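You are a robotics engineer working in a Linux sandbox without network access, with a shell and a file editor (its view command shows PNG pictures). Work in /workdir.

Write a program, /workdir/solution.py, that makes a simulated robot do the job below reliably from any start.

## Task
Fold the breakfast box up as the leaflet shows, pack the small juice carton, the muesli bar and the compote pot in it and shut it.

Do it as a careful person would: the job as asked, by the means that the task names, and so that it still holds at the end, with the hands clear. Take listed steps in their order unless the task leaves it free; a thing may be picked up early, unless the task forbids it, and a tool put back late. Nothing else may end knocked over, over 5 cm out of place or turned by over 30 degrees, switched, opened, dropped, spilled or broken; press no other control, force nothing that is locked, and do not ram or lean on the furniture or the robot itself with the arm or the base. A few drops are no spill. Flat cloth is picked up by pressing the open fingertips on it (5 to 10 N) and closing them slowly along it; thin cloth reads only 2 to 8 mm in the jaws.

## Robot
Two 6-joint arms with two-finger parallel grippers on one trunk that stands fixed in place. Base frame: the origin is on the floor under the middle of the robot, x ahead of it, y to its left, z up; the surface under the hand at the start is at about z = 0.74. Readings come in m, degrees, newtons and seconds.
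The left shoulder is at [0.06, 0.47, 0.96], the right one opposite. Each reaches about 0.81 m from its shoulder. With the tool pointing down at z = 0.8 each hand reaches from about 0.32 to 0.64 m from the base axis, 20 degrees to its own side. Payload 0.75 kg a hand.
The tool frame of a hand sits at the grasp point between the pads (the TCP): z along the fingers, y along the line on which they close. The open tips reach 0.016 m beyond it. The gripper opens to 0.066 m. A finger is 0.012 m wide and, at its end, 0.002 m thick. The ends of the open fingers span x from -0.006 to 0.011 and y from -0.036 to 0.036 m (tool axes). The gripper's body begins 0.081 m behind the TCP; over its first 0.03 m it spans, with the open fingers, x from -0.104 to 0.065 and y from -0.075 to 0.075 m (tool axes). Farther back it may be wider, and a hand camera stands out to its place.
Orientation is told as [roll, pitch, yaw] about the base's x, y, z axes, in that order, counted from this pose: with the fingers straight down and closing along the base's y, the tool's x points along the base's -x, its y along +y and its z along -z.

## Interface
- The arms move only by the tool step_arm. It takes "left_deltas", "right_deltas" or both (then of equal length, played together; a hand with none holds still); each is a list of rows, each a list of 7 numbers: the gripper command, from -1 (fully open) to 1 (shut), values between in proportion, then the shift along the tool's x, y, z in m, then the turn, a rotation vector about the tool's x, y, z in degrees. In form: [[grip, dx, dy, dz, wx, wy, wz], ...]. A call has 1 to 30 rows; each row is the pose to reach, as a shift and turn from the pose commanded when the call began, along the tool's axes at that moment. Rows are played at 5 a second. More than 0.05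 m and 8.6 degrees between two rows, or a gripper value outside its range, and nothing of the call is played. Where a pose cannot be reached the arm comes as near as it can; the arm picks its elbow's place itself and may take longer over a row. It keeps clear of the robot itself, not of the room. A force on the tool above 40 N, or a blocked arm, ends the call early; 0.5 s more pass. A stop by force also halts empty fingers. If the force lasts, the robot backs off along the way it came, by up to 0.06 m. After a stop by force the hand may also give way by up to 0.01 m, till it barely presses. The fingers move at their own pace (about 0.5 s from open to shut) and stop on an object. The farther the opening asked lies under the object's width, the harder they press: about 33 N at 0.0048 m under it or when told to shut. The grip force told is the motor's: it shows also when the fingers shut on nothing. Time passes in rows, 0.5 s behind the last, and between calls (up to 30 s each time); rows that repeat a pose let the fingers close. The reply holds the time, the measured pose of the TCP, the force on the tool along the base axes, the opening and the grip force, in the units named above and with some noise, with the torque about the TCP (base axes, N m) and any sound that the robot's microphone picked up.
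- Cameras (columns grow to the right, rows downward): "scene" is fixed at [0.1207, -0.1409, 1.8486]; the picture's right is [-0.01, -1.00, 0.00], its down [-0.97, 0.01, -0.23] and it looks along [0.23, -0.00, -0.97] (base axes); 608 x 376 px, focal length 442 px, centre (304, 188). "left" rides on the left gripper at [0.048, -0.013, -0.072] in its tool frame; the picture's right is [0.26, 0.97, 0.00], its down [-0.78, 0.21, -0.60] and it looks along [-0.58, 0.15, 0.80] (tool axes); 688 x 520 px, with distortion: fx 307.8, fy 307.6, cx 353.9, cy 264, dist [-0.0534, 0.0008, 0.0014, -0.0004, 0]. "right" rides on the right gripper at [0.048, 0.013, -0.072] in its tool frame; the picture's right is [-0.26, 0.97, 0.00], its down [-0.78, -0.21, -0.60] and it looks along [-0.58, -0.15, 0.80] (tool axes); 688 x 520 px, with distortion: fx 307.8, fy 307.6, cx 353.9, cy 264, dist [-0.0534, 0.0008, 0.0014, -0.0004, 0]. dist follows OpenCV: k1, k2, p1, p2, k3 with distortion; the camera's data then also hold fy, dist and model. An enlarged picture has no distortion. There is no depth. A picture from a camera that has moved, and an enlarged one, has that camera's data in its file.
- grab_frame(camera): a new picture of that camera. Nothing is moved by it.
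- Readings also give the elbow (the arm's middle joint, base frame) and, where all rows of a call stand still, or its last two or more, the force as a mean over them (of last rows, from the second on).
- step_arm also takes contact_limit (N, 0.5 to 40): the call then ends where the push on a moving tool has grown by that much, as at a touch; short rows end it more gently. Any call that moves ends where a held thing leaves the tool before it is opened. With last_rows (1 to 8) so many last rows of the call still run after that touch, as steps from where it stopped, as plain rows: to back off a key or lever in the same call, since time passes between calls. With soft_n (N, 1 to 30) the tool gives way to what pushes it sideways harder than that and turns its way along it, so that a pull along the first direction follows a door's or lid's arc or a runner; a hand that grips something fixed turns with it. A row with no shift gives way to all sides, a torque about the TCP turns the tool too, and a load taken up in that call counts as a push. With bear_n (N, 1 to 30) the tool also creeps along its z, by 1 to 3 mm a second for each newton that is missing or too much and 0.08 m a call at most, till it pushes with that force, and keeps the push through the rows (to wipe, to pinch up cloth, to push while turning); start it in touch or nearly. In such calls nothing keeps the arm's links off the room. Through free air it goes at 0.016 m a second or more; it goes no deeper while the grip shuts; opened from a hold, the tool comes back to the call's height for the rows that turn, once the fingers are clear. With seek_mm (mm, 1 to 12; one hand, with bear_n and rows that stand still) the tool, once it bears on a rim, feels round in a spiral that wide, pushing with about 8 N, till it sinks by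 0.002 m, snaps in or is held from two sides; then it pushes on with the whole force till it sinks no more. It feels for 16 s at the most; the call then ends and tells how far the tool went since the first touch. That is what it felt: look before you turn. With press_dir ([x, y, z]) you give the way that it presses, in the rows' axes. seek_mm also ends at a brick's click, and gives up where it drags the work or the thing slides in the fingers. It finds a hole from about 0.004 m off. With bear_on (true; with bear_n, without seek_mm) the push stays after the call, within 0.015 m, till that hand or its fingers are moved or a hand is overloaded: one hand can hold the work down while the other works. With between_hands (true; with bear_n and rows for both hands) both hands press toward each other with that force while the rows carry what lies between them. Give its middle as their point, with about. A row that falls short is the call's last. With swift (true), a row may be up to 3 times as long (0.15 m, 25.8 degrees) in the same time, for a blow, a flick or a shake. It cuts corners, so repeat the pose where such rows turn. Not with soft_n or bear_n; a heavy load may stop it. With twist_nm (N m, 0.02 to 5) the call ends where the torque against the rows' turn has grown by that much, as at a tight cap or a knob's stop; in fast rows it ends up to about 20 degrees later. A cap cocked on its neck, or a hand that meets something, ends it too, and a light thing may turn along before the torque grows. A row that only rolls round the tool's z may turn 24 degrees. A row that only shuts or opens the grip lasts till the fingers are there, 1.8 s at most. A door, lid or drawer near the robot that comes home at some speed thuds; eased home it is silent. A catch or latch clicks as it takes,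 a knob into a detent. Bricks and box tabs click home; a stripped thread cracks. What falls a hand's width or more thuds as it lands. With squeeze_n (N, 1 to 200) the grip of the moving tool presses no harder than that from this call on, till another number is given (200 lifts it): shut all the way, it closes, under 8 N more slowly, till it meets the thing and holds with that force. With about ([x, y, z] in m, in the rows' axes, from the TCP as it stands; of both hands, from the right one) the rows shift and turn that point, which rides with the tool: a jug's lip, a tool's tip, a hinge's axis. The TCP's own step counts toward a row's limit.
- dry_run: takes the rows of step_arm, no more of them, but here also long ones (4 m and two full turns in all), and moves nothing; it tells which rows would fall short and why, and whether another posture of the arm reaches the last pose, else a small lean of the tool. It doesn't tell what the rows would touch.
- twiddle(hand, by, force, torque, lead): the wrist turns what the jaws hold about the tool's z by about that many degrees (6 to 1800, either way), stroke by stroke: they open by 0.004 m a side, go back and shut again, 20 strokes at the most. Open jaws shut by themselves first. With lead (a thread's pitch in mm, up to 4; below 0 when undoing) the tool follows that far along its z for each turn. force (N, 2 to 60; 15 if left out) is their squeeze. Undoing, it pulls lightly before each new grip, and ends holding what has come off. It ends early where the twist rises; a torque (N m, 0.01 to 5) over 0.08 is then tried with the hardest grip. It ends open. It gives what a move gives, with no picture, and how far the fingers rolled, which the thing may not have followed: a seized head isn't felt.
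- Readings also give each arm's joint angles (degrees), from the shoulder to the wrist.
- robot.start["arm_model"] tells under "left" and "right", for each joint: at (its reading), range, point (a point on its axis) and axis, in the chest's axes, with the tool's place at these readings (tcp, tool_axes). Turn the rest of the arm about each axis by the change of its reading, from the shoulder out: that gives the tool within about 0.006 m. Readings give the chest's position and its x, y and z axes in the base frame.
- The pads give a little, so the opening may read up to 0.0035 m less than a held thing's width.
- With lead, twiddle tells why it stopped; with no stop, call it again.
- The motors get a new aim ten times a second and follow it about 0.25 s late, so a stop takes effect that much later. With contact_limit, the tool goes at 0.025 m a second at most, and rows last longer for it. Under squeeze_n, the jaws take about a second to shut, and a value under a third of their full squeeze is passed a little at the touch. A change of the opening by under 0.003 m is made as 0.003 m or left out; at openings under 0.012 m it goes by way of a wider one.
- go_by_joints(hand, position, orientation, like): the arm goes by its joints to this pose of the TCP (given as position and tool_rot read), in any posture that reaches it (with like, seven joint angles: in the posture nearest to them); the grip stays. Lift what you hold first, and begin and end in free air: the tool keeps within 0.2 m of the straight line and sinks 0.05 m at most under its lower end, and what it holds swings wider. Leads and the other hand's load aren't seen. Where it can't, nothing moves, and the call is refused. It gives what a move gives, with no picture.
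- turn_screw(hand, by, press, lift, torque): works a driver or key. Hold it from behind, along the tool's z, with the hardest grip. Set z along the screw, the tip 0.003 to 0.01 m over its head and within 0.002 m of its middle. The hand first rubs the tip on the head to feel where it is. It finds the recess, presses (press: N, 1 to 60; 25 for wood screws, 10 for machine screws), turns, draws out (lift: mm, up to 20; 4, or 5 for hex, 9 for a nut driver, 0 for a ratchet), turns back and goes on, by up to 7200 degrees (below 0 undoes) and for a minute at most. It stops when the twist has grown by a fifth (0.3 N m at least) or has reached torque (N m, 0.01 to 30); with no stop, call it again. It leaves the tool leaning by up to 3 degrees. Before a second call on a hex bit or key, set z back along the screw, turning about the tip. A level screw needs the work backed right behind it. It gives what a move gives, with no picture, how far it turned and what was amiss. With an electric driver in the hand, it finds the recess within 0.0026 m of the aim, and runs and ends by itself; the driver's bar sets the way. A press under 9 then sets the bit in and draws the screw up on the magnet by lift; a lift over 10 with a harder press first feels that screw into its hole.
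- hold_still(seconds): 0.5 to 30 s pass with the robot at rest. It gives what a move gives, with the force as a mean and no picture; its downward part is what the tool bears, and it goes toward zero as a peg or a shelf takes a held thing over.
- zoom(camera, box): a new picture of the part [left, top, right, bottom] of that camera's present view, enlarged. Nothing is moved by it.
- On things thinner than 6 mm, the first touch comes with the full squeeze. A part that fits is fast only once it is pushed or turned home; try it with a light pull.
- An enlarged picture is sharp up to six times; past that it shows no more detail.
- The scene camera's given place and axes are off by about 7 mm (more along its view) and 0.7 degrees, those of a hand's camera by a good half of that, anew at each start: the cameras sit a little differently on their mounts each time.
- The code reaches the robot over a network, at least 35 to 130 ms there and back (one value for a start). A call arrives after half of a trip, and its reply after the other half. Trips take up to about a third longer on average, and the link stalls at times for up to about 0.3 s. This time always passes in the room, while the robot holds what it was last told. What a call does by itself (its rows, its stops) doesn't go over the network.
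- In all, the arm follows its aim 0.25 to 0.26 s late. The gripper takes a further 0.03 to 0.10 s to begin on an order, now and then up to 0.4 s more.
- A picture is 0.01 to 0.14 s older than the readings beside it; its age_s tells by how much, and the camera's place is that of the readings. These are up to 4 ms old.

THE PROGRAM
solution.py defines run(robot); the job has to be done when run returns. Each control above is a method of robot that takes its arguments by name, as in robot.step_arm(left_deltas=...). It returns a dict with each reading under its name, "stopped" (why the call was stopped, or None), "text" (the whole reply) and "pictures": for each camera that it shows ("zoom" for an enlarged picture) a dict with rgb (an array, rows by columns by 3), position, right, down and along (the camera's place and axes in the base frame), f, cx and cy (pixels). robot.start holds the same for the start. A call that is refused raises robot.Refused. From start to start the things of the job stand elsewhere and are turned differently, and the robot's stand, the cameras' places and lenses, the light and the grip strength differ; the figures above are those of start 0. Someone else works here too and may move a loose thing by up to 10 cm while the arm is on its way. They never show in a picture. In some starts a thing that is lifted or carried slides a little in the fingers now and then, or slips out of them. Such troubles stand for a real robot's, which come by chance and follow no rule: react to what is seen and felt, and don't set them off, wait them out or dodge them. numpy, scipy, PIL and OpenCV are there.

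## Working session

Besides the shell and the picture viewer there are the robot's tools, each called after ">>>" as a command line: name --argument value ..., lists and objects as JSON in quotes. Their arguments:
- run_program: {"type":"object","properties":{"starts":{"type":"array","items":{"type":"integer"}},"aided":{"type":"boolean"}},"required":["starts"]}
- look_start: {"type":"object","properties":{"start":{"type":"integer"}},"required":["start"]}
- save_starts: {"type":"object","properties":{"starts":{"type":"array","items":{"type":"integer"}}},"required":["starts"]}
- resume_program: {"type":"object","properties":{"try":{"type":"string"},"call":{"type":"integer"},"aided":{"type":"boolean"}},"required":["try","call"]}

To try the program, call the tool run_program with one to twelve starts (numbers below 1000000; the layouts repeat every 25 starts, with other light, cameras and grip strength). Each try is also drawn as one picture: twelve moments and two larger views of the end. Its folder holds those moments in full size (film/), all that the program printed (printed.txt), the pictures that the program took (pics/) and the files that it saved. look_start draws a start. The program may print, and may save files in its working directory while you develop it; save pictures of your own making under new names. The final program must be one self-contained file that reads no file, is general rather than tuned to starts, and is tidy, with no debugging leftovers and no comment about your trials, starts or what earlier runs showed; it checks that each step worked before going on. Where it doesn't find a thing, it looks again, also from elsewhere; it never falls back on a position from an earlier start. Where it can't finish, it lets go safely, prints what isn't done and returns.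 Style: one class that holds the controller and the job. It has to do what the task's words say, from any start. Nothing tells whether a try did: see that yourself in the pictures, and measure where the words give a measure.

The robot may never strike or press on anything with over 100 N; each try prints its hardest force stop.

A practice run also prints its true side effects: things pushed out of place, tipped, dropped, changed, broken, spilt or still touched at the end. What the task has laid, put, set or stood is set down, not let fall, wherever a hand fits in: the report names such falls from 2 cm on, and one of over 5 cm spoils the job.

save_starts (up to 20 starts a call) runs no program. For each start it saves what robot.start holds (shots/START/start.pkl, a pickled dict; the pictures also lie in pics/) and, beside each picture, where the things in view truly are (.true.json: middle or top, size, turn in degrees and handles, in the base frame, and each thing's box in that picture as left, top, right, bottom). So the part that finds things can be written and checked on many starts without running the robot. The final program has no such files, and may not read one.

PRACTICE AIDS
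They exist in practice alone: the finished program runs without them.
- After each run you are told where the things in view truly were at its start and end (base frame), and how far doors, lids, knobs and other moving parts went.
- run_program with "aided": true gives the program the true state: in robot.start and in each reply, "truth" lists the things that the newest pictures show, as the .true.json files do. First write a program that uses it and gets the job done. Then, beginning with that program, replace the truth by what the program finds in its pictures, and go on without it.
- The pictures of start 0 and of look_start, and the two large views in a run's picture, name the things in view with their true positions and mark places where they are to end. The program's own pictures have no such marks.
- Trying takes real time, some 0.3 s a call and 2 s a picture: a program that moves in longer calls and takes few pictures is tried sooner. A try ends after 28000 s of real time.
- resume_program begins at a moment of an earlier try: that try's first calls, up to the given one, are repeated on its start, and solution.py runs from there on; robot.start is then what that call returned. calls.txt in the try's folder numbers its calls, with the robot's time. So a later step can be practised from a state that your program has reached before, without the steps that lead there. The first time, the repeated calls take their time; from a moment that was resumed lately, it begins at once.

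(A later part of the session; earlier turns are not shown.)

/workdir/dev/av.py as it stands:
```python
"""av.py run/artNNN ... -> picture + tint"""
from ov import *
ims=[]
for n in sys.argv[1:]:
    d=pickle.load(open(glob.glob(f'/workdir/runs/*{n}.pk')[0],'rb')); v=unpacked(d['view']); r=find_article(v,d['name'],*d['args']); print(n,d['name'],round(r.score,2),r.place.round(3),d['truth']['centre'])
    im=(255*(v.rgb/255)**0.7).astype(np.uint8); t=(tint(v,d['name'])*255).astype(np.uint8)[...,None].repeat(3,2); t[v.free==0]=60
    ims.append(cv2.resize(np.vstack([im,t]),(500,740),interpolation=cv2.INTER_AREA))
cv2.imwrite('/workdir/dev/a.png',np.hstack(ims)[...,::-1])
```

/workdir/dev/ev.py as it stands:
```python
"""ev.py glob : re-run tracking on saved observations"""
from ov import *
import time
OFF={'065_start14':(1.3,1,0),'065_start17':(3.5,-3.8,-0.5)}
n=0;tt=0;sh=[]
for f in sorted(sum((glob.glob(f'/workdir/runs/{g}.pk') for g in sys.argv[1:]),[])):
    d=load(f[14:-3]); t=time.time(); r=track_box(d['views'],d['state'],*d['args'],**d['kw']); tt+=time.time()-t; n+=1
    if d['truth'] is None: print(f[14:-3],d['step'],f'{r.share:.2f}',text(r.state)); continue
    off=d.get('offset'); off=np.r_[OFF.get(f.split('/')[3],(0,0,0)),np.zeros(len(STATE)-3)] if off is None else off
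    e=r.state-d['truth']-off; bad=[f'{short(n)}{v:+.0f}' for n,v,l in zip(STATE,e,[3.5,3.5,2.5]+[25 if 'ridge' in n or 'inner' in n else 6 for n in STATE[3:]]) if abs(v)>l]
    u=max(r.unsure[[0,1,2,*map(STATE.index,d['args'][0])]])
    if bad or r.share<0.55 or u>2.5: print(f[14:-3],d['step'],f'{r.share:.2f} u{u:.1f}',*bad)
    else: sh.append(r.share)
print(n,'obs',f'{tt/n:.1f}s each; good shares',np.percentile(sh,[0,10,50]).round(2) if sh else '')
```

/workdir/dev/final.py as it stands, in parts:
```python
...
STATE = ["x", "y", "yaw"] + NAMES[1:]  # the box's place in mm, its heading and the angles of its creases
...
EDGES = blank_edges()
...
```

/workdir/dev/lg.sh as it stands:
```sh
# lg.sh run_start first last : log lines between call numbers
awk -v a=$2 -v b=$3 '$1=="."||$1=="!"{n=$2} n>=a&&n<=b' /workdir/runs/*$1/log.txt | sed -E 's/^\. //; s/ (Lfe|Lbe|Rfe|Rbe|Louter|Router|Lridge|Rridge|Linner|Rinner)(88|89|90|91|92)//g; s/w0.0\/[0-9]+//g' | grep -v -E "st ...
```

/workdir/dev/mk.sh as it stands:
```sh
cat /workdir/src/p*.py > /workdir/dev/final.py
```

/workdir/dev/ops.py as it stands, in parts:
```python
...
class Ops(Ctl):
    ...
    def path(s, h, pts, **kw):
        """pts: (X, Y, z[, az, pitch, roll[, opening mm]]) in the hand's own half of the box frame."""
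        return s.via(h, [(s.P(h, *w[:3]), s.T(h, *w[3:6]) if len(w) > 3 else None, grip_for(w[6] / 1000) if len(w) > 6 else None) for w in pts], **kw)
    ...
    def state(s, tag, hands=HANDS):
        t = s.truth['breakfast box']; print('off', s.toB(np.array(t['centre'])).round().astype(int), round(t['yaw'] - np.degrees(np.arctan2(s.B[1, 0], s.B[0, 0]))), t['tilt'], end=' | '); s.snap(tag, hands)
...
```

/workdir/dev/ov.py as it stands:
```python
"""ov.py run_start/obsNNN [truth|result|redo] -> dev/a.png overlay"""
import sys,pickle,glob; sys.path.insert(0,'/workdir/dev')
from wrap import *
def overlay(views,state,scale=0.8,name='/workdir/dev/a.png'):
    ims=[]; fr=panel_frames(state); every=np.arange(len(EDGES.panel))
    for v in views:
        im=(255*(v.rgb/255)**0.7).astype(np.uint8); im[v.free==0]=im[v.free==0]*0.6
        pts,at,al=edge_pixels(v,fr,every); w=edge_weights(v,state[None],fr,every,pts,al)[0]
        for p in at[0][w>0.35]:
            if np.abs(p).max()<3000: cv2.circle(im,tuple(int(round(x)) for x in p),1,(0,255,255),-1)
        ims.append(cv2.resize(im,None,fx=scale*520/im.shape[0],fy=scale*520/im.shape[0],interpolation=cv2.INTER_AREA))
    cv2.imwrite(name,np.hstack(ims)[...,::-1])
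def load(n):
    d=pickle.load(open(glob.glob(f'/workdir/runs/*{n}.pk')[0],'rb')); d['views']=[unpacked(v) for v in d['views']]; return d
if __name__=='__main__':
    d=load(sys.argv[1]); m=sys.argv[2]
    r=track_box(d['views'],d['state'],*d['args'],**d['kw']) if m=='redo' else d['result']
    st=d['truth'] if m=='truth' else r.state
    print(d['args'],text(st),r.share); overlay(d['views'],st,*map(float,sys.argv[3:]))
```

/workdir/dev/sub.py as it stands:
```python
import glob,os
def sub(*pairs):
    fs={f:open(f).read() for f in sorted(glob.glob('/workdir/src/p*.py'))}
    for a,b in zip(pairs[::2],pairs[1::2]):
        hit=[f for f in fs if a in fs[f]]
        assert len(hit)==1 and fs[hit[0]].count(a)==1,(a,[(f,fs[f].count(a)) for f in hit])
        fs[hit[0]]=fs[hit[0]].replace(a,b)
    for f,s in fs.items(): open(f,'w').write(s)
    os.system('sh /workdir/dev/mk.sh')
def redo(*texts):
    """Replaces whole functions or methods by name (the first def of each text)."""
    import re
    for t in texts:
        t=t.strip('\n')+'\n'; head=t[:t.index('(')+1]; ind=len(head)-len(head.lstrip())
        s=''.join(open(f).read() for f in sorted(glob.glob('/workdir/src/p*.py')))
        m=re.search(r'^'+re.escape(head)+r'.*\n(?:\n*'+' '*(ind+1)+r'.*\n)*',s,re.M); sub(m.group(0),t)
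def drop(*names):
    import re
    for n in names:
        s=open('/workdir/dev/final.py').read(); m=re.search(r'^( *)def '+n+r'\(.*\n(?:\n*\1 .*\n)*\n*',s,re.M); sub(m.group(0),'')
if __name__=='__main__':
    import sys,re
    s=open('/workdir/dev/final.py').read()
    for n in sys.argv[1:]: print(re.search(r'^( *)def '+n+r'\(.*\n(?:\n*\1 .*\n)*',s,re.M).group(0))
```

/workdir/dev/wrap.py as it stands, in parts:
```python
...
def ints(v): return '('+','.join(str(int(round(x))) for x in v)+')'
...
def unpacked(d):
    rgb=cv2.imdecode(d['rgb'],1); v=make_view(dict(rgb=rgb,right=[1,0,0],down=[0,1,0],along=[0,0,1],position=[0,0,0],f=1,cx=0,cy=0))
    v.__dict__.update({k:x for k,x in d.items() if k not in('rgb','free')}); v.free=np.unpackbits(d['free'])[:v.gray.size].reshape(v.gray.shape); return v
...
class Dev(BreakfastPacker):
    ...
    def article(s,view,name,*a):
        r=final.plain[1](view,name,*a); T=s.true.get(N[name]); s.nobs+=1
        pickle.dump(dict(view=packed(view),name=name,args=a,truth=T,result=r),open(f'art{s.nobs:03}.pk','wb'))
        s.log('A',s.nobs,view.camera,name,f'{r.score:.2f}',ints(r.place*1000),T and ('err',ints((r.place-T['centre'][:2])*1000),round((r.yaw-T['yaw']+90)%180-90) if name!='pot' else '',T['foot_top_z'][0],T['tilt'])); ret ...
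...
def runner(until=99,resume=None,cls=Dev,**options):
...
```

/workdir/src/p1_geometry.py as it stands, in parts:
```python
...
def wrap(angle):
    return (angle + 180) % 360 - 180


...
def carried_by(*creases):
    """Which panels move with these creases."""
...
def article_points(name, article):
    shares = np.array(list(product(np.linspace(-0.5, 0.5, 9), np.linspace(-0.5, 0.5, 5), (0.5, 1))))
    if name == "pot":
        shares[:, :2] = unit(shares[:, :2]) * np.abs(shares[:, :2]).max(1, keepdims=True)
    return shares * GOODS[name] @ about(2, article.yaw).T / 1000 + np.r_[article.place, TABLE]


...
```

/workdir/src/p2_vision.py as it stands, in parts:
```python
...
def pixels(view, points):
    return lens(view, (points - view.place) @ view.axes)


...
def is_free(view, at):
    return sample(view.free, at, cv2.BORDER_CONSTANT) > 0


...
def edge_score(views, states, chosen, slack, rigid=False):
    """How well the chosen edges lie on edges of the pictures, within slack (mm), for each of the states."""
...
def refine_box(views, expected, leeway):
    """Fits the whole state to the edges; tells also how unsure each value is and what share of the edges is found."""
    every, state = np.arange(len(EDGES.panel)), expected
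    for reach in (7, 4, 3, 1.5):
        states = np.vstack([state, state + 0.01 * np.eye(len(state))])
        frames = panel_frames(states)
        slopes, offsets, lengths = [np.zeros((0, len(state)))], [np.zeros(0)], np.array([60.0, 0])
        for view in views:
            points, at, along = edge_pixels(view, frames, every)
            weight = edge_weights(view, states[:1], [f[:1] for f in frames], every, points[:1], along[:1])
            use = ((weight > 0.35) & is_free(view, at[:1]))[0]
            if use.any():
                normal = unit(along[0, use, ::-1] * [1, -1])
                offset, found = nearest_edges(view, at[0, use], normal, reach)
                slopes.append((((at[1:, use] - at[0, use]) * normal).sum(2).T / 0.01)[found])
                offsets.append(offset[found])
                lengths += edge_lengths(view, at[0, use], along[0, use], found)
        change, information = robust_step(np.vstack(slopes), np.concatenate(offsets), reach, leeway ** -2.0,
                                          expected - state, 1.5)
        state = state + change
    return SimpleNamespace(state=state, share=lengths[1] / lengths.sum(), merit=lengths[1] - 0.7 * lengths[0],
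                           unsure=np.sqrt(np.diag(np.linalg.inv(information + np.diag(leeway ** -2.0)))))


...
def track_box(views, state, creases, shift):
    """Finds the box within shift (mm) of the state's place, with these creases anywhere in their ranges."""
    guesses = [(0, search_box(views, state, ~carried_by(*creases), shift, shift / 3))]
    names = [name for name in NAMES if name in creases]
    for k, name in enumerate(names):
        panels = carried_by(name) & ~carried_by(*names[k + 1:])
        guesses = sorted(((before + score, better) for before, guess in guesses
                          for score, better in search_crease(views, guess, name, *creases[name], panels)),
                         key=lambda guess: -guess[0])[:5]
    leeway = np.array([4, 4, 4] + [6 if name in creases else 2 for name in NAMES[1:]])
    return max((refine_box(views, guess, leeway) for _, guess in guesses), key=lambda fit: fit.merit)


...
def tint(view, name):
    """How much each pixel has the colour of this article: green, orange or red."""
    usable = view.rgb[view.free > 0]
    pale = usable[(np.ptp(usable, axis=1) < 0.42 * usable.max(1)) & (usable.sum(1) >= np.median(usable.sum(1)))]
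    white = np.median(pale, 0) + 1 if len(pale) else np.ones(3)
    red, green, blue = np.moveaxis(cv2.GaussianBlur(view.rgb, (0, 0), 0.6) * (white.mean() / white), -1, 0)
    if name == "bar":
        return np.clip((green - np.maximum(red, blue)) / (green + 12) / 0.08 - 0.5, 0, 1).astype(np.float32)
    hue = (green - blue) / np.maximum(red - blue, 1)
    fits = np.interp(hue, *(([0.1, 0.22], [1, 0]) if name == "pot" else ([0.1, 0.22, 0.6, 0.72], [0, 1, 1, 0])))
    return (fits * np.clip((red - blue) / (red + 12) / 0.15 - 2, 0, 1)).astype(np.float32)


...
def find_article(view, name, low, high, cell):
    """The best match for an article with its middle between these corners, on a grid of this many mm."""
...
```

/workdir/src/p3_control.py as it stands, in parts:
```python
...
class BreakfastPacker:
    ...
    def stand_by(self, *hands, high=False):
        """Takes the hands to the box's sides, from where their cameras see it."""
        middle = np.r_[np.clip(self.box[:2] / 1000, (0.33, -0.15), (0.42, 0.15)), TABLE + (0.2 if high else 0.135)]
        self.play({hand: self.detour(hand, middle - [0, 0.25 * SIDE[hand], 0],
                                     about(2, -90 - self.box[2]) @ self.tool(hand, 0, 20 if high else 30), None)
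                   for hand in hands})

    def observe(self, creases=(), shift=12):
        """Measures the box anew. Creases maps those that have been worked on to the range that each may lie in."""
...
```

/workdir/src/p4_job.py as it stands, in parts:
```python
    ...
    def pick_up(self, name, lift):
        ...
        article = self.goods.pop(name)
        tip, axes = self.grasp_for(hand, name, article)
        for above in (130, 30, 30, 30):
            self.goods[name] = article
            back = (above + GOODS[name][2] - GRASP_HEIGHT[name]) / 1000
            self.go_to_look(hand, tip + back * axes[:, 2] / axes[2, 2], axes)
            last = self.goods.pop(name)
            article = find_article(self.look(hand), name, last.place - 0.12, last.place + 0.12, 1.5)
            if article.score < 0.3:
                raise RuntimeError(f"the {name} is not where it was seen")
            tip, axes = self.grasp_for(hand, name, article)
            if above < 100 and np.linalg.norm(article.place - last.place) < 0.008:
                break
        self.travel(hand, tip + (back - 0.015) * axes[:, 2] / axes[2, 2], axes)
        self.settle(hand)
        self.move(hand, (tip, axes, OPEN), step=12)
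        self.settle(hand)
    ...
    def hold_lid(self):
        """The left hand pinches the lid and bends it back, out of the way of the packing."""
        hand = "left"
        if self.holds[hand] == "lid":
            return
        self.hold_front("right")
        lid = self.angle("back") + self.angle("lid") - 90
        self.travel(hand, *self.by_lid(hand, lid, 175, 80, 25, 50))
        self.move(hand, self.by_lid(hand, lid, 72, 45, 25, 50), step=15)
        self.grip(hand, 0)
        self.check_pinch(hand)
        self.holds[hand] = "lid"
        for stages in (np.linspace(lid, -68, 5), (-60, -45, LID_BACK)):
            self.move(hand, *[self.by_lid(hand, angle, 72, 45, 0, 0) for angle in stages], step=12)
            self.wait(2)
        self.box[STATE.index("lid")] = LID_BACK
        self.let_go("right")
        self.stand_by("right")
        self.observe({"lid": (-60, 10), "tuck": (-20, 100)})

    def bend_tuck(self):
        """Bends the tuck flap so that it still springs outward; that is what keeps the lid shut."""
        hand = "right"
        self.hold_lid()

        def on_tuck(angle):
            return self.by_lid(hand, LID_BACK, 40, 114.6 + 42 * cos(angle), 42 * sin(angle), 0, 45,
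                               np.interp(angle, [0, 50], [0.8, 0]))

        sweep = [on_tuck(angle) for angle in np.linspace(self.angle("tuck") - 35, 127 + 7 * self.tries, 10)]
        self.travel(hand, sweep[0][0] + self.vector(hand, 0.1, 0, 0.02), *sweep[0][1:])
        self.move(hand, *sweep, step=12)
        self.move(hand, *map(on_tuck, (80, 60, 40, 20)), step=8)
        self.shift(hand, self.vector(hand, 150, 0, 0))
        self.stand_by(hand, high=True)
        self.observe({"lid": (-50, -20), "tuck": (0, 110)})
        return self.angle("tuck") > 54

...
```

View /workdir/dev/a.png

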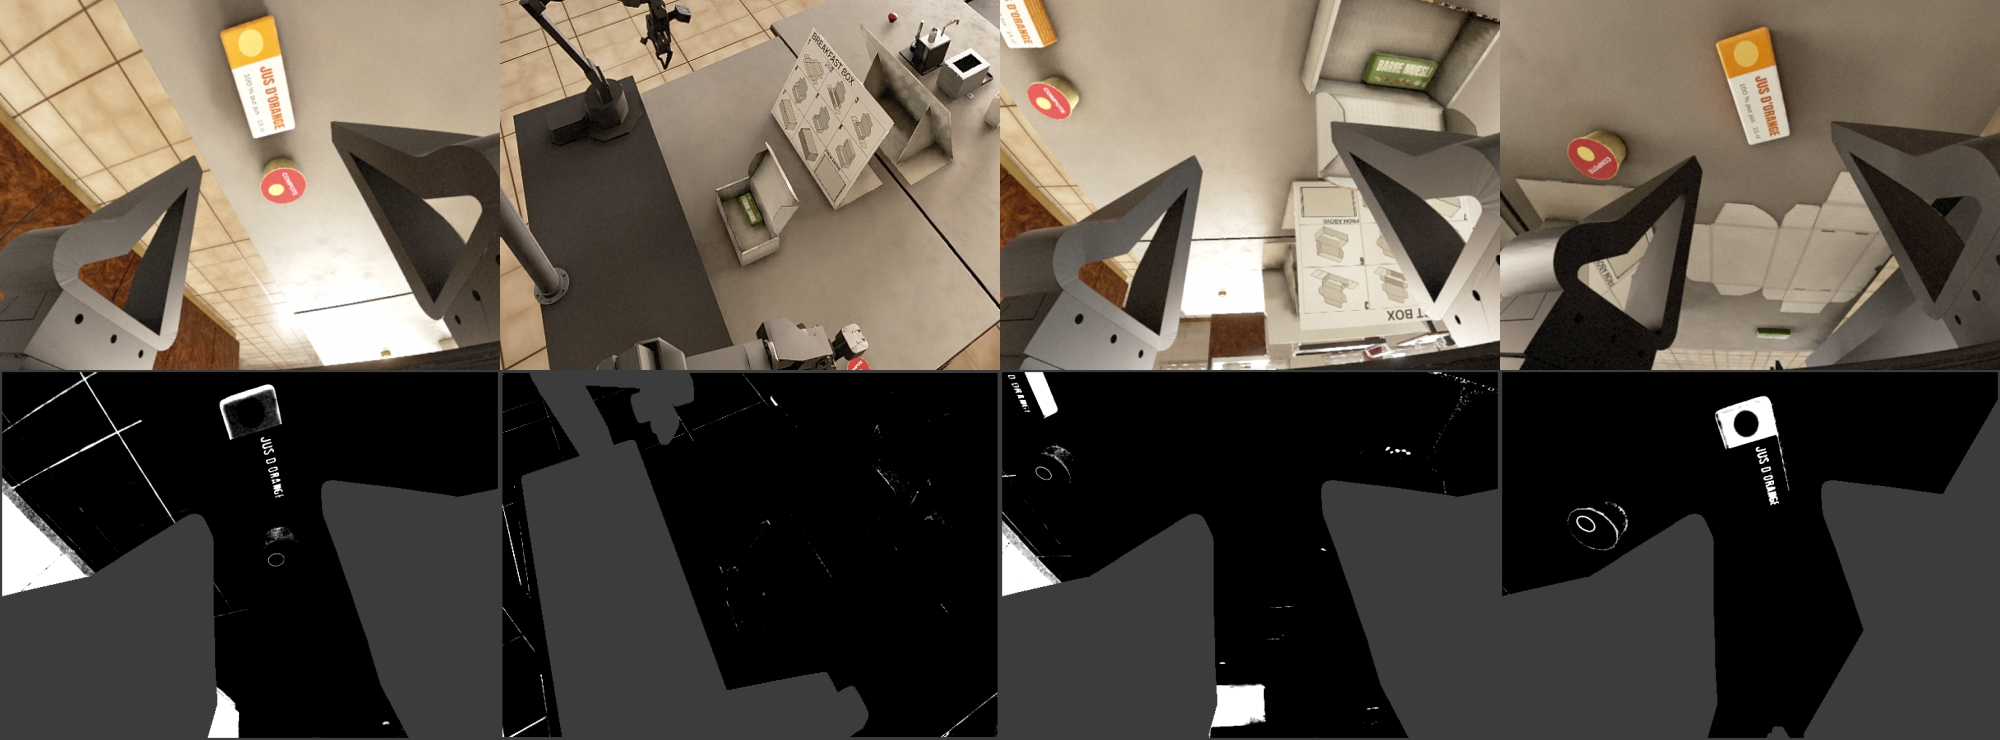

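```bash
cd /workdir; ls shots | wc -l; ls shots | tr '\n' ' '; python - <<'E'
import pickle,cv2,numpy as np,glob
ims=[]
for k in range(25):
    s=pickle.load(open(f'shots/{k}/start.pkl','rb')); im=cv2.resize(np.array(s['pictures']['scene']['rgb'],np.uint8),(380,235),interpolation=cv2.INTER_AREA); cv2.putText(im,str(k),(3,18),0,0.6,(0,255,255),2); ims.append(im)
cv2.imwrite('dev/a.png',np.vstack([np.hstack(ims[i:i+5]) for i in range(0,25,5)])[...,::-1])
E
```

```text
25
0 1 10 11 12 13 14 15 16 17 18 19 2 20 21 22 23 24 3 4 5 6 7 8 9 
```

View /workdir/dev/a.png

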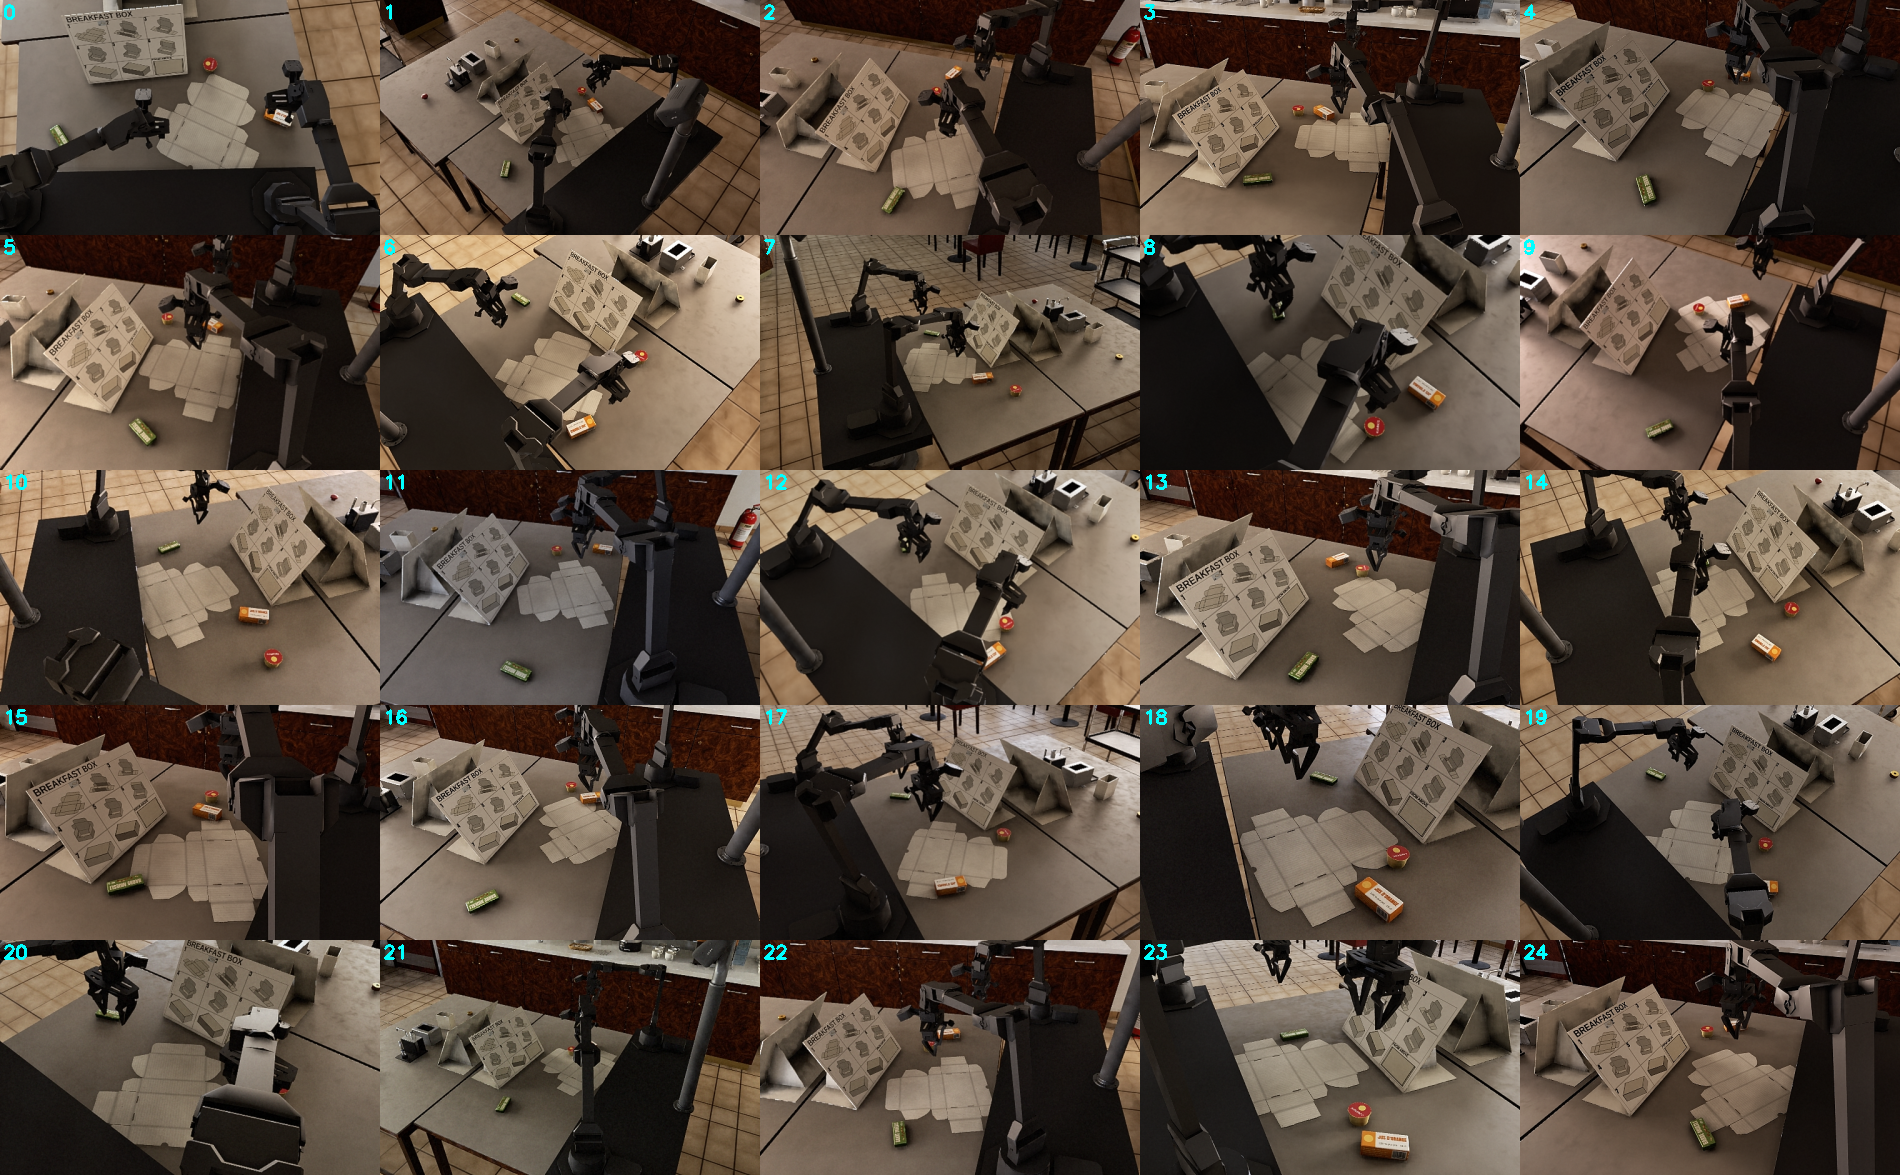

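```bash
cd /workdir/dev; cat > cv.py <<'E'
"""cv.py obs crease true : score and merit curves"""
from ov import *
d=load(sys.argv[1]); n=sys.argv[2]; lo,hi=d['args'][0][n]; st=d['result'].state.copy()
A=np.arange(lo,hi+1,4.); S=np.tile(st,(len(A),1)); S[:,STATE.index(n)]=A; ch=np.flatnonzero(carried_by(n)[EDGES.panel])
print('angle',A.astype(int))
for v in d['views']: print(v.camera,(edge_score([v],S,ch,2)+edge_score([v],S,ch,5)).round().astype(int))
for a in (st[STATE.index(n)],float(sys.argv[3])):
    st[STATE.index(n)]=a; r=refine_box(d['views'],st,np.r_[4,4,4,np.full(len(st)-3,2)]); print(round(a),round(r.state[STATE.index(n)]),round(r.share,3),round(r.merit))
overlay(d['views'],r.state,0.8,sys.argv[4] if len(sys.argv)>4 else '/workdir/dev/a.png')
E
python cv.py 068_start14/obs032 'right outer' 90 b1.png; python cv.py 068_start14/obs037 tuck 0 b2.png; python cv.py 066_start14/obs025 'left front ear' 88 b3.png; python -c "
import cv2,numpy as np
cv2.imwrite('a.png',np.vstack([cv2.imread(f'b{k}.png') for k in (1,2,3)]))"
```

```text
angle [ 40  44  48  52  56  60  64  68  72  76  80  84  88  92  96 100]
scene [34 47 50 70 88 41 64 53 45 34 51 84 99 98 97 58]
left [0 0 0 0 0 0 0 0 0 0 0 0 0 0 0 0]
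right [ 79  64  55  52  50  47  45  43  46  52  64  94 131 135 111  99]
56 56 0.904 3483
90 91 0.891 3110
angle [-20 -16 -12  -8  -4   0   4   8  12  16  20  24  28  32  36  40  44  48  52  56  60  64  68  72  76  80  84  88  92  96 100]
scene [30 28 28 26 29 47 55 32 16  8  4  5  5  7 10 11 12 17 24 39 48 47 27 20 18 18 19 19 20 20 20]
left [0 0 0 0 0 0 0 0 0 0 0 0 0 0 0 0 0 0 0 0 0 1 1 1 0 0 0 0 0 0 0]
right [0 0 0 0 0 0 0 0 0 0 0 0 0 0 0 0 0 0 0 0 0 0 0 0 0 0 0 0 0 0 0]
59 59 0.909 3285
0 1 0.889 3252
angle [  0   4   8  12  16  20  24  28  32  36  40  44  48  52  56  60  64  68  72  76  80  84  88  92  96 100 104 108 112 116 120 124 128]
scene [ 8  0 -3 -1  2  1  1  1  2  3  5  4  4  6  8  8  7  5  4  7 11 19 24 22 17 15 15 15 17 19 18 12  9]
left [18 13 12 10 12 15 11  8  7  7  6  7  8 12 11 10 14 16 20 25 31 41 42 32 25 22 19 17 17 17 15 15 15]
right [0 0 0 0 0 0 0 0 0 0 0 0 0 0 0 0 0 0 0 0 0 0 0 0 0 0 0 0 0 0 0 0 0]
111 111 0.923 3652
88 87 0.934 3688
```

View /workdir/dev/a.png

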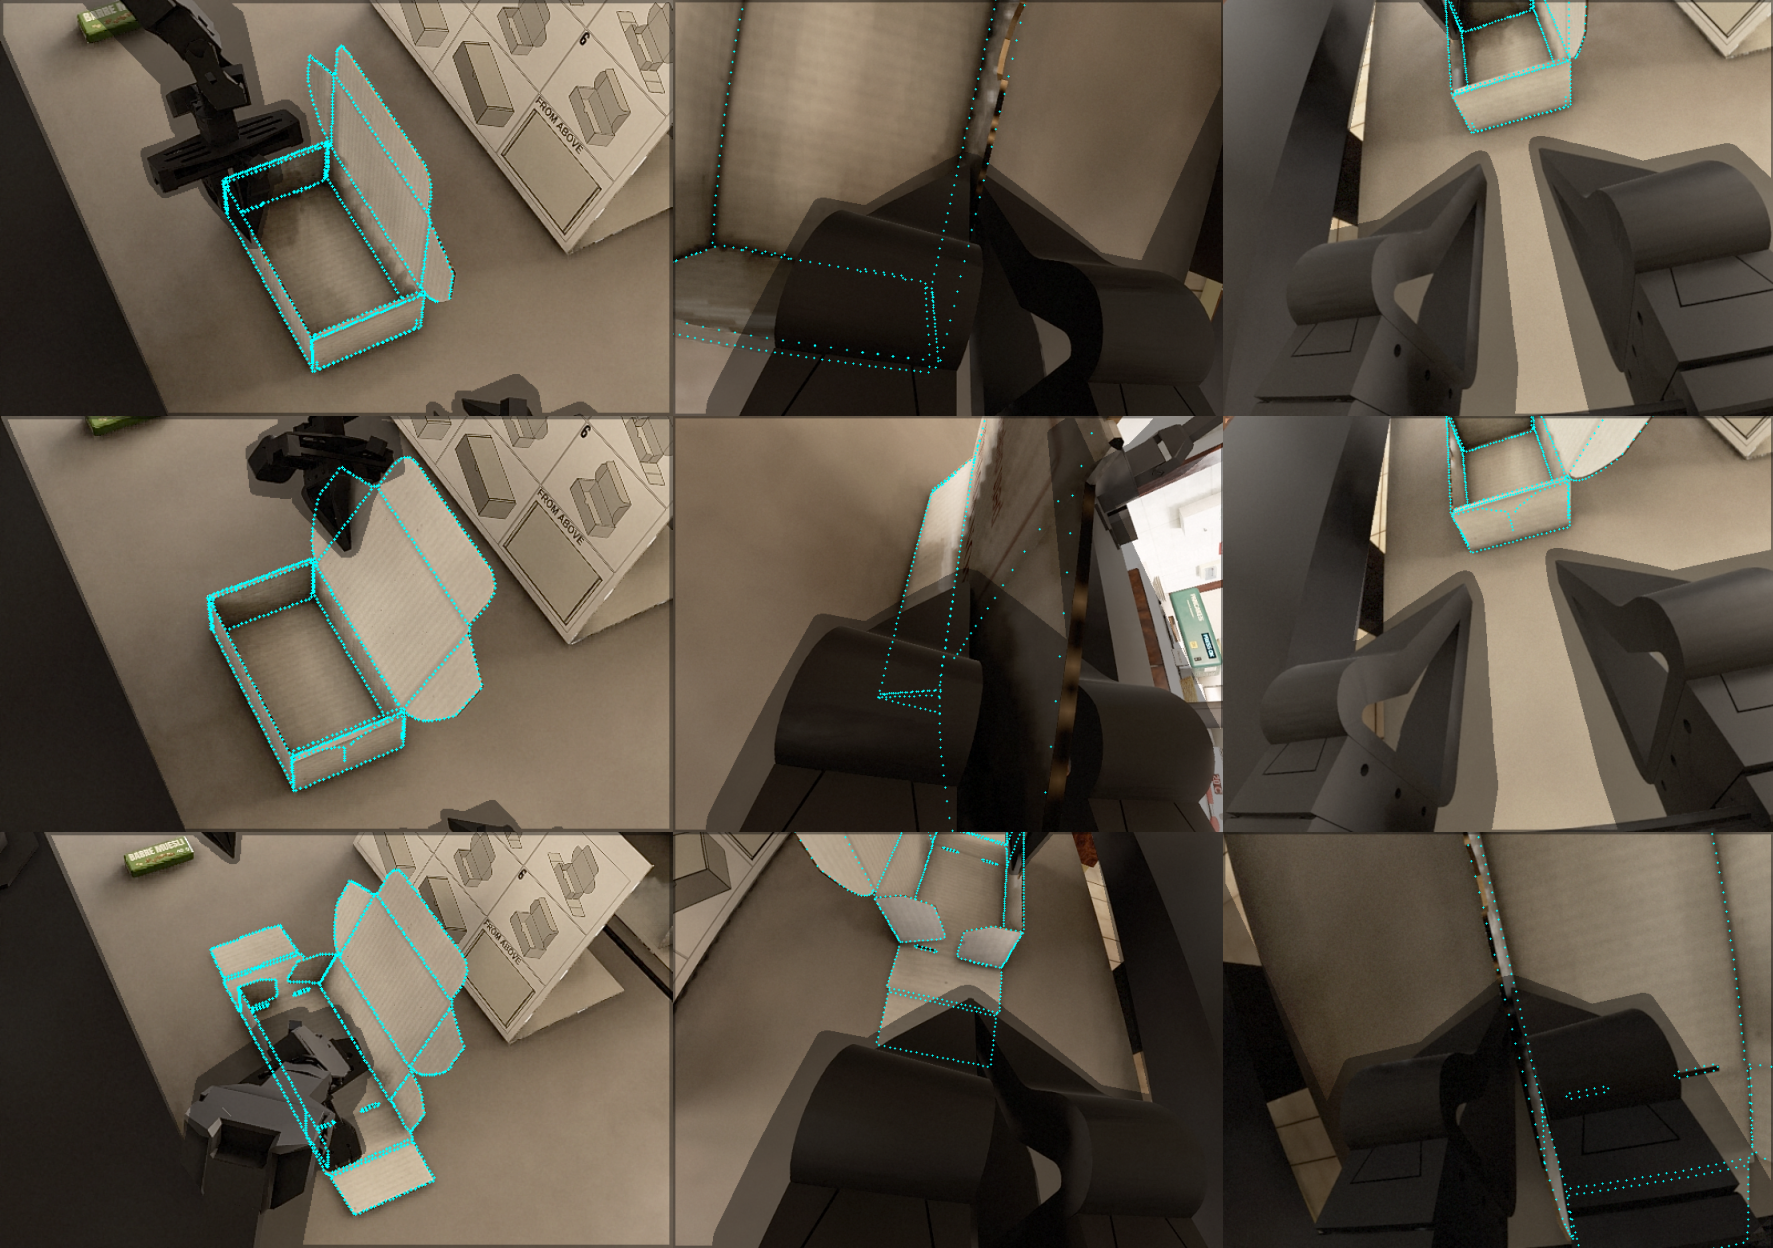

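```bash
cd /workdir/dev; python - <<'E'
from sub import *
sub('''    return max((refine_box(views, guess, leeway) for _, guess in guesses), key=lambda fit: fit.merit)
''','''    fits = [refine_box(views, guess, leeway) for score, guess in guesses if score >= guesses[0][0] - abs(guesses[0][0]) / 2]
    return fits[edge_score(views, np.array([fit.state for fit in fits]), np.arange(len(EDGES.panel)), 2).argmax()]
''',''', merit=lengths[1] - 0.7 * lengths[0],
''',''',
''','''    fits = np.interp(hue, *(([0.1, 0.22], [1, 0]) if name == "pot" else ([0.1, 0.22, 0.6, 0.72], [0, 1, 1, 0])))
''','''    hue = np.where(view.rgb[..., 0] > 225, np.minimum(hue, 0.6), hue)  # orange that is lit too brightly looks yellow
    fits = np.interp(hue, *(([0.1, 0.22], [1, 0]) if name == "pot" else ([0.1, 0.22, 0.62, 0.76], [0, 1, 1, 0])))
''','''            if article.score < 0.3:''','''            if article.score < 0.22:''',
'''        self.observe({"lid": (-60, 10), "tuck": (-20, 100)})
''','''        self.observe({"lid": (-60, 10)})
''','''        hand = "right"
        self.hold_lid()

''','''        hand = "right"
        self.hold_lid()
        if self.tries:
            self.stand_by(hand, high=True)
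            self.observe({"tuck": (-10, 110)})

''')
s=open('ev.py').read()
s=s.replace("    off=d.get","""    for k,v in FIX.get(f[14:-3],{}).items(): d['truth'][STATE.index(k)]=v
    if f[14:-3] in SKIP: continue
    off=d.get""").replace("n=0;","""FIX={'065_start14/obs022':{'front':87},'065_start17/obs025':{'back':86},'065_start17/obs028':{'front':88},'068_start14/obs032':{'right outer':90}}
SKIP=['065_start14/obs024','065_start14/obs026','065_start17/obs026','065_start17/obs030','065_start17/obs032']
n=0;""")
open('ev.py','w').write(s)
E
python ev.py '06[5-8]*/obs*'
cat > ea.py <<'E'
"""ea.py glob : re-run article finder"""
from ov import *
for f in sorted(sum((glob.glob(f'/workdir/runs/{g}.pk') for g in sys.argv[1:]),[])):
    d=pickle.load(open(f,'rb')); v=unpacked(d['view']); r=find_article(v,d['name'],*d['args']); T=d['truth']
    if not T: continue
    e=(r.place-T['centre'][:2])*1000; seen=is_free(v,pixels(v,article_points(d['name'],SimpleNamespace(place=T['centre'][:2],yaw=T['yaw'])))[None]).mean(); ey=(r.yaw-T['yaw']+90)%180-90 if d['name']!='pot' else 0
    ok=np.linalg.norm(e)<9 and abs(ey)<7
    if (ok and r.score<0.5) or (not ok and (r.score>0.2 or seen>0.8)): print(f[14:-3],v.camera,d['name'],f'{r.score:.2f} seen {seen:.1f} shown {r.shown:.1f}',ints(e),round(ey))
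E
python ea.py '06[5-8]*/art*'
```

```text
065_start14/obs016 fold_wall back 0.80 u2.1 x+4
065_start14/obs021 fold_wall front 0.85 u1.6 Rfe-13
065_start17/obs023 fold_wall back 0.89 u4.5
065_start17/obs024 fold_wall back 0.60 u2.2 back-43 Rbe+52
067_start14/obs030 fold_ear right back 0.85 u1.3 x+4
067_start14/obs032 fold_side right 0.93 u3.9
067_start14/obs034 fold_side right 0.90 u4.1
068_start14/obs033 fold_side right 0.92 u4.1 Rridge-32
55 obs 1.0s each; good shares [0.73 0.87 0.92]
065_start17/art007 right bar 0.44 seen 0.3 shown 0.8 (36,-25) 82
065_start17/art011 left bar 0.93 seen 1.0 shown 1.0 (6,-7) 1
068_start14/art049 right juice 0.38 seen 0.4 shown 0.7 (37,-3) -76
```

```bash
cd /workdir; cat > solution.py <<'E'
import sys; sys.path.insert(0,'/workdir/dev')
import wrap, numpy as np
run = wrap.runner(resume='068_start14/18', lean_on_truth=True, max_tries=3)
E
```

```text
(no output)
```

>>> resume_program --try "068_start14" --call 540 --aided true

```text
start 14: the program ran to its end; ended at 1015 s after 150 calls; force stops 0; side effects: tk juice broken; picture: runs/069_start14/film.png
truly, at the start (base frame, m): breakfast box middle [0.292, 0.058, 0.741], turned -88.0 degrees; small juice carton middle [0.486, -0.257, 0.756], turned 114.0 degrees; breakfast box inside top [0.296, 0.058, 0.742], turned -88.0 degrees; muesli bar middle [0.459, 0.269, 0.749], turned 77.0 degrees; compote pot middle [0.666, -0.156, 0.757], turned 39.0 degrees; breakfast box right outer wall middle [0.297, -0.077, 0.741], turned to 0.0 degrees (shut 90.0, open 0.0); breakfast box right wall top middle [0.298, -0.108, 0.741], turned to 0.0 degrees (shut 90.0, open 0.0); breakfast box left outer wall middle [0.288, 0.193, 0.741], turned to 0.0 degrees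 (shut 90.0, open 0.0); breakfast box right inner wall middle [0.299, -0.139, 0.741], turned to 0.0 degrees (shut 90.0, open 0.0); breakfast box right front ear middle [0.211, -0.074, 0.741], turned to -0.0 degrees (shut 90.0, open 0.0); breakfast box left back ear middle [0.374, 0.19, 0.741], turned to 0.0 degrees (shut 90.0, open 0.0); breakfast box left wall top middle [0.287, 0.224, 0.741], turned to 0.0 degrees (shut 90.0, open 0.0); breakfast box left inner wall middle [0.286, 0.255, 0.741], turned to 0.0 degrees (shut 90.0, open 0.0); breakfast box right back ear middle [0.383, -0.069, 0.741], turned to 0.0 degrees (shut 90.0, open 0.0); breakfast box left front ear middle [0.202, 0.184, 0.741], turned to -0.0 degrees (shut 90.0, open 0.0); breakfast box back wall middle [0.38, 0.061, 0.741], turned to -0.0 degrees (shut 90.0, open 0.0)
truly, at the end (base frame, m): breakfast box middle [0.399, 0.036, 0.741], turned -30.0 degrees; small juice carton middle [0.361, 0.032, 0.752], turned -27.0 degrees; muesli bar middle [0.384, 0.087, 0.751], turned 150.0 degrees; compote pot middle [0.448, 0.027, 0.759], turned -10.0 degrees; breakfast box left back ear middle [0.325, 0.115, 0.768], turned to 89.5 degrees (shut 90.0, open 0.0); breakfast box left lid wing middle [0.317, 0.079, 0.816], turned to 102.8 degrees (shut 90.0, open 0.0); breakfast box left wall top middle [0.309, 0.087, 0.799], turned to 88.0 degrees (shut 90.0, open 0.0); breakfast box back wall middle [0.427, 0.086, 0.77], turned to 91.1 degrees (shut 90.0, open 0.0); breakfast box tuck flap middle [0.369, -0.016, 0.853], turned to 62.8 degrees (shut 90.0, open 0.0); breakfast box left outer wall middle [0.307, 0.088, 0.77], turned to 89.6 degrees (shut 90.0, open 0.0); breakfast box left inner wall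 middle [0.311, 0.086, 0.771], turned to 91.6 degrees (shut 90.0, open 0.0); breakfast box lid middle [0.404, 0.045, 0.832], turned to 53.6 degrees (shut 90.0, open 0.0); breakfast box right front ear middle [0.473, -0.044, 0.768], turned to 89.5 degrees (shut 90.0, open 0.0); breakfast box front wall middle [0.37, -0.015, 0.77], turned to 91.0 degrees (shut 90.0, open 0.0); breakfast box right lid wing middle [0.478, -0.013, 0.816], turned to 101.6 degrees (shut 90.0, open 0.0); breakfast box right wall top middle [0.489, -0.016, 0.799], turned to 95.3 degrees (shut 90.0, open 0.0)
truly, parts that move: breakfast box right outer wall turns from 90 (shut) to 0 (open) degrees: 0 at the start, 0 to 90.9 on the way, 89.6 at the end; breakfast box right wall top turns from 90 (shut) to 0 (open) degrees: 0 at the start, 0 to 102.8 on the way, 95.3 at the end; breakfast box left outer wall turns from 90 (shut) to 0 (open) degrees: 0 at the start, 0 to 89.6 on the way, 89.6 at the end; breakfast box right inner wall turns from 90 (shut) to 0 (open) degrees: 0 at the start, 0 to 104.2 on the way, 84 at the end; breakfast box right front ear turns from 90 (shut) to 0 (open) degrees: -0 at the start, -0 to 106.4 on the way, 89.5 at the end; breakfast box left back ear turns from 90 (shut) to 0 (open) degrees: 0 at the start, 0 to 89.5 on the way, 89.5 at the end; breakfast box left wall top turns from 90 (shut) to 0 (open) degrees: 0 at the start, 0 to 88.3 on the way, 88 at the end; breakfast box left inner wall turns from 90 (shut) to 0 (open) degrees: 0 at the start, 0 to 92 on the way, 91.6 at the end
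END shut
```

```bash
cd /workdir; sh dev/lg.sh 069_start14 0 650 | sed 's/ Rridge9. Rinner8.//'
```

```text
#18 pack juice try 0 call 540 t 811
A 44 right juice 0.94 (327,-477) ('err', '(2,3)', 0, 0.74, 0)
A 45 right juice 0.94 (328,-478) ('err', '(4,2)', 0, 0.74, 0)
547 pick_up:18 R(464,-17,47)e(0,-1,-1)F(-1,2,4)w66/0
548 pick_up:20 R(464,-17,17)e(1,-1,-1)F(0,3,5)w66/0
549 pick_up:22grip R(464,-17,15)e(0,-1,-3)F(-1,-1,2)w44/9
551 pick_up:26 R(464,-17,17)e(0,-1,-1)F(1,-1,-10)w44/9
552 pick_up:26 R(464,-16,27)e(0,0,-1)F(0,-1,-11)w44/9
553 pick_up:26 R(464,-16,63)e(0,-1,-1)F(-1,-1,-10)w44/9
O 46 (354,-13,-92) front90 back90 lid-33 tuck62 Lwing103 Rwing102 Rridge96 share 0.98 u0.3 err (-1,-1,0)
558 pack:5 R(250,-30,103)e(0,0,-2)F(6,-7,-2)w44/10
559 pack:6 R(-34,-17,96)e(1,-1,1)F(20,-14,-2)w44/9
560 pack:9 R(-34,-24,36)e(1,0,1)F(0,0,2)w44/9
561 pack:10 R(-35,-25,25)e(0,-1,0)F(8,-5,1)w44/9
562 pack:11grip R(-35,-25,24)e(0,-1,-1)F(9,-7,3)w54/1
563 pack:13 R(-34,-20,92)e(1,-1,-3)F(-2,1,-6)w54/0
564 pack:14 R(-35,-31,113)e(0,-1,-2)F(-23,13,-2)w54/0
A 47 right juice 0.86 (326,22) ('err', '(1,1)', 0, 0.742, 0)
566 pack:17 R(229,-30,117)e(-1,0,2)F(-7,9,-2)w54/0
#19 pack pot try 0 call 567 t 850
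A 48 right pot 0.94 (454,-482) ('err', '(4,4)', '', 0.74, 0)
A 49 right pot 0.92 (454,-481) ('err', '(4,4)', '', 0.74, 0)
574 pick_up:18 R(465,116,49)e(1,0,-1)F(1,2,5)w66/0
575 pick_up:20 R(465,115,22)e(1,-1,0)F(0,2,4)w66/0
576 pick_up:22grip R(464,113,19)e(0,-2,-3)F(1,-6,4)w54/8
578 pick_up:26 R(464,114,20)e(0,-2,-2)F(0,0,-5)w54/8
579 pick_up:26 R(464,115,31)e(0,-1,-1)F(0,3,-8)w54/8
580 pick_up:26 R(464,115,67)e(0,-1,-1)F(0,0,-9)w54/8
O 50 (352,-12,-92) front90 back90 lid-33 tuck62 Lwing103 Rwing102 share 0.97 u0.3 err (-1,-1,0)
584 pack:5 R(252,-32,104)e(2,-2,0)F(-4,6,-6)w54/8
585 pack:6 R(54,1,94)e(2,1,0)F(6,-4,0)w54/8
586 pack:9 R(52,0,34)e(0,0,0)F(-2,2,3)w54/8
587 pack:10 R(51,1,25)e(-1,1,1)F(-2,1,4)w54/8
588 pack:11grip R(51,0,24)e(-1,0,0)F(0,1,3)w64/0
589 pack:13 R(53,-1,92)e(1,-1,-2)F(-1,0,-7)w64/0
590 pack:14 R(52,-30,113)e(0,0,-1)F(-12,8,-3)w64/0
A 51 right pot 0.92 (350,-66) ('err', '(1,0)', '', 0.742, 0)
592 pack:17 R(231,-30,114)e(1,0,0)F(-7,7,-2)w64/0
#20 shut  try 0 call 593 t 888
O 52 (352,-12,-92) front91 back90 lid-34 tuck64 Lwing103 Rwing102 share 0.95 u0.8 err (-1,-1,0) ?lid ?tuck
597 place_box:5 R(27,-60,84)e(2,-1,-1)F(8,-5,2)w22/0 tuck64
598 place_box:6 R(6,-58,44)e(1,0,0)F(8,-4,5)w22/0
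599 place_box:7grip R(5,-58,45)e(0,0,1)F(5,-2,4)w1.4/33 x350
600 place_box:10 R(4,-62,45)e(-1,-3,1)F(8,-7,2)w1.4/33 x355
601 let_go:1 R(4,-61,45)e(0,1,0)F(-10,8,-2)w1.4/33
602 let_go:2grip R(6,-61,43)e(2,0,-2)F(-6,5,-4)w20/0
603 let_go:4 R(31,-61,91)e(-1,1,-1)F(-8,6,-6)w20/0
O 53 (357,-13,-90) front91 back90 lid-34 tuck64 Lwing103 Rwing102 share 0.91 u0.3 err (-1,-1,0)
608 lower_lid:3 R(65,-78,40)e(0,0,-2)F(4,-5,5)
609 lower_lid:4 R(61,-63,34)e(1,-1,-2)F(6,-5,5) x357 yaw-89
610 lower_lid:5 L(-191,139,117)e(-1,-1,0)F(-2,-12,3)
611 lower_lid:6 L(-59,139,113)e(1,-3,-1)F(-8,-13,4) tuck62
612 lower_lid:9 L(-12,-7,126)e(-7,16,5)F(7,13,0) x365 y-8 yaw-84 lid47 tuck36
613 lower_lid:10 R(136,-97,129)e(1,3,-1)F(-6,6,-3) x352 y-14 yaw-78 back91 tuck48
614 lower_lid:11 L(-3,-35,97)e(2,4,9)F(-2,2,12) lid67
615 lower_lid:12 L(-6,40,148)e(-1,0,1)F(-10,-12,0) lid35
O 54 (353,-13,-78) front91 back91 lid35 tuck48 Lwing103 Rwing102 Rridge95 share 0.88 u0.4 err (0,-2,0) BAD tuck+52
620 shut:9 L(-5,20,95)e(0,3,0)F(13,10,-4) lid47
O 55 (353,-13,-78) front91 back91 lid47 tuck48 Lwing103 Rwing102 share 0.93 u1.3 err (0,-2,0)
624 shut:18 R(16,-68,147)e(1,1,-2)F(6,-7,1)
625 shut:19 R(14,-45,87)e(-1,-4,-1)F(6,-8,3) x361 y-8 yaw-73 lid54 tuck98
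626 shut:20 R(16,-38,89)e(1,2,1)F(4,-6,3) tuck107
627 shut:22 R(19,-41,75)e(4,5,0)F(-2,-1,3) L(-7,15,85)e(-2,3,-2)F(2,3,6) lid65 tuck108
628 shut:22 R(19,-43,70)e(4,8,2)F(-1,-1,4) L(-7,14,83)e(-2,5,1)F(5,7,11) tuck105
629 shut:22 R(21,-46,68)e(6,9,2)F(-1,2,2) L(-6,14,83)e(-1,8,6)F(-1,3,14) lid67 tuck103
630 shut:24 R(27,-75,76)e(1,1,0)F(-6,8,-7)
631 shut:25 L(-4,14,83)e(1,11,18)F(-8,0,23) y-11
632 shut:26 R(-3,-48,72)e(-3,-6,4)F(4,-5,12) back90 lid72 tuck100 Lwing105
633 shut:28 R(-1,-54,54)e(-1,-12,-9)F(-1,-1,8)
634 shut:29 L(-6,2,123)e(-1,-2,-2)F(3,2,-6) R(1,-43,122)e(1,-1,-1)F(0,0,-6) x359 y-7 yaw-62 lid46 tuck78 Lwing103
O 56 (377,-3,-53) front90 back89 lid43 tuck63 Lwing103 Rwing102 share 0.71 u0.8 err (-21,-18,-20) BAD x-21 y-18 yaw-20 lid+48 tuck+13
#20 shut  try 1 call 638 t 953
O 57 (377,-3,-53) front89 back90 lid43 tuck63 Lwing103 Rwing102 share 0.95 u2.3 err (0,-1,0)
642 shut:7 L(-6,34,144)e(-1,-1,-2)F(-11,-1,2)
O 58 (377,-3,-53) front89 back90 lid43 tuck63 Lwing103 Rwing102 share 0.90 u0.5 err (0,-1,0)
646 shut:9 L(-4,19,95)e(1,2,0)F(1,1,5) lid50
O 59 (377,-3,-53) front89 back90 lid50 tuck63 Lwing103 Rwing102 share 0.90 u1.1 err (0,-1,0)
650 shut:18 R(16,-72,138)e(1,-1,-1)F(1,-10,3)
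```

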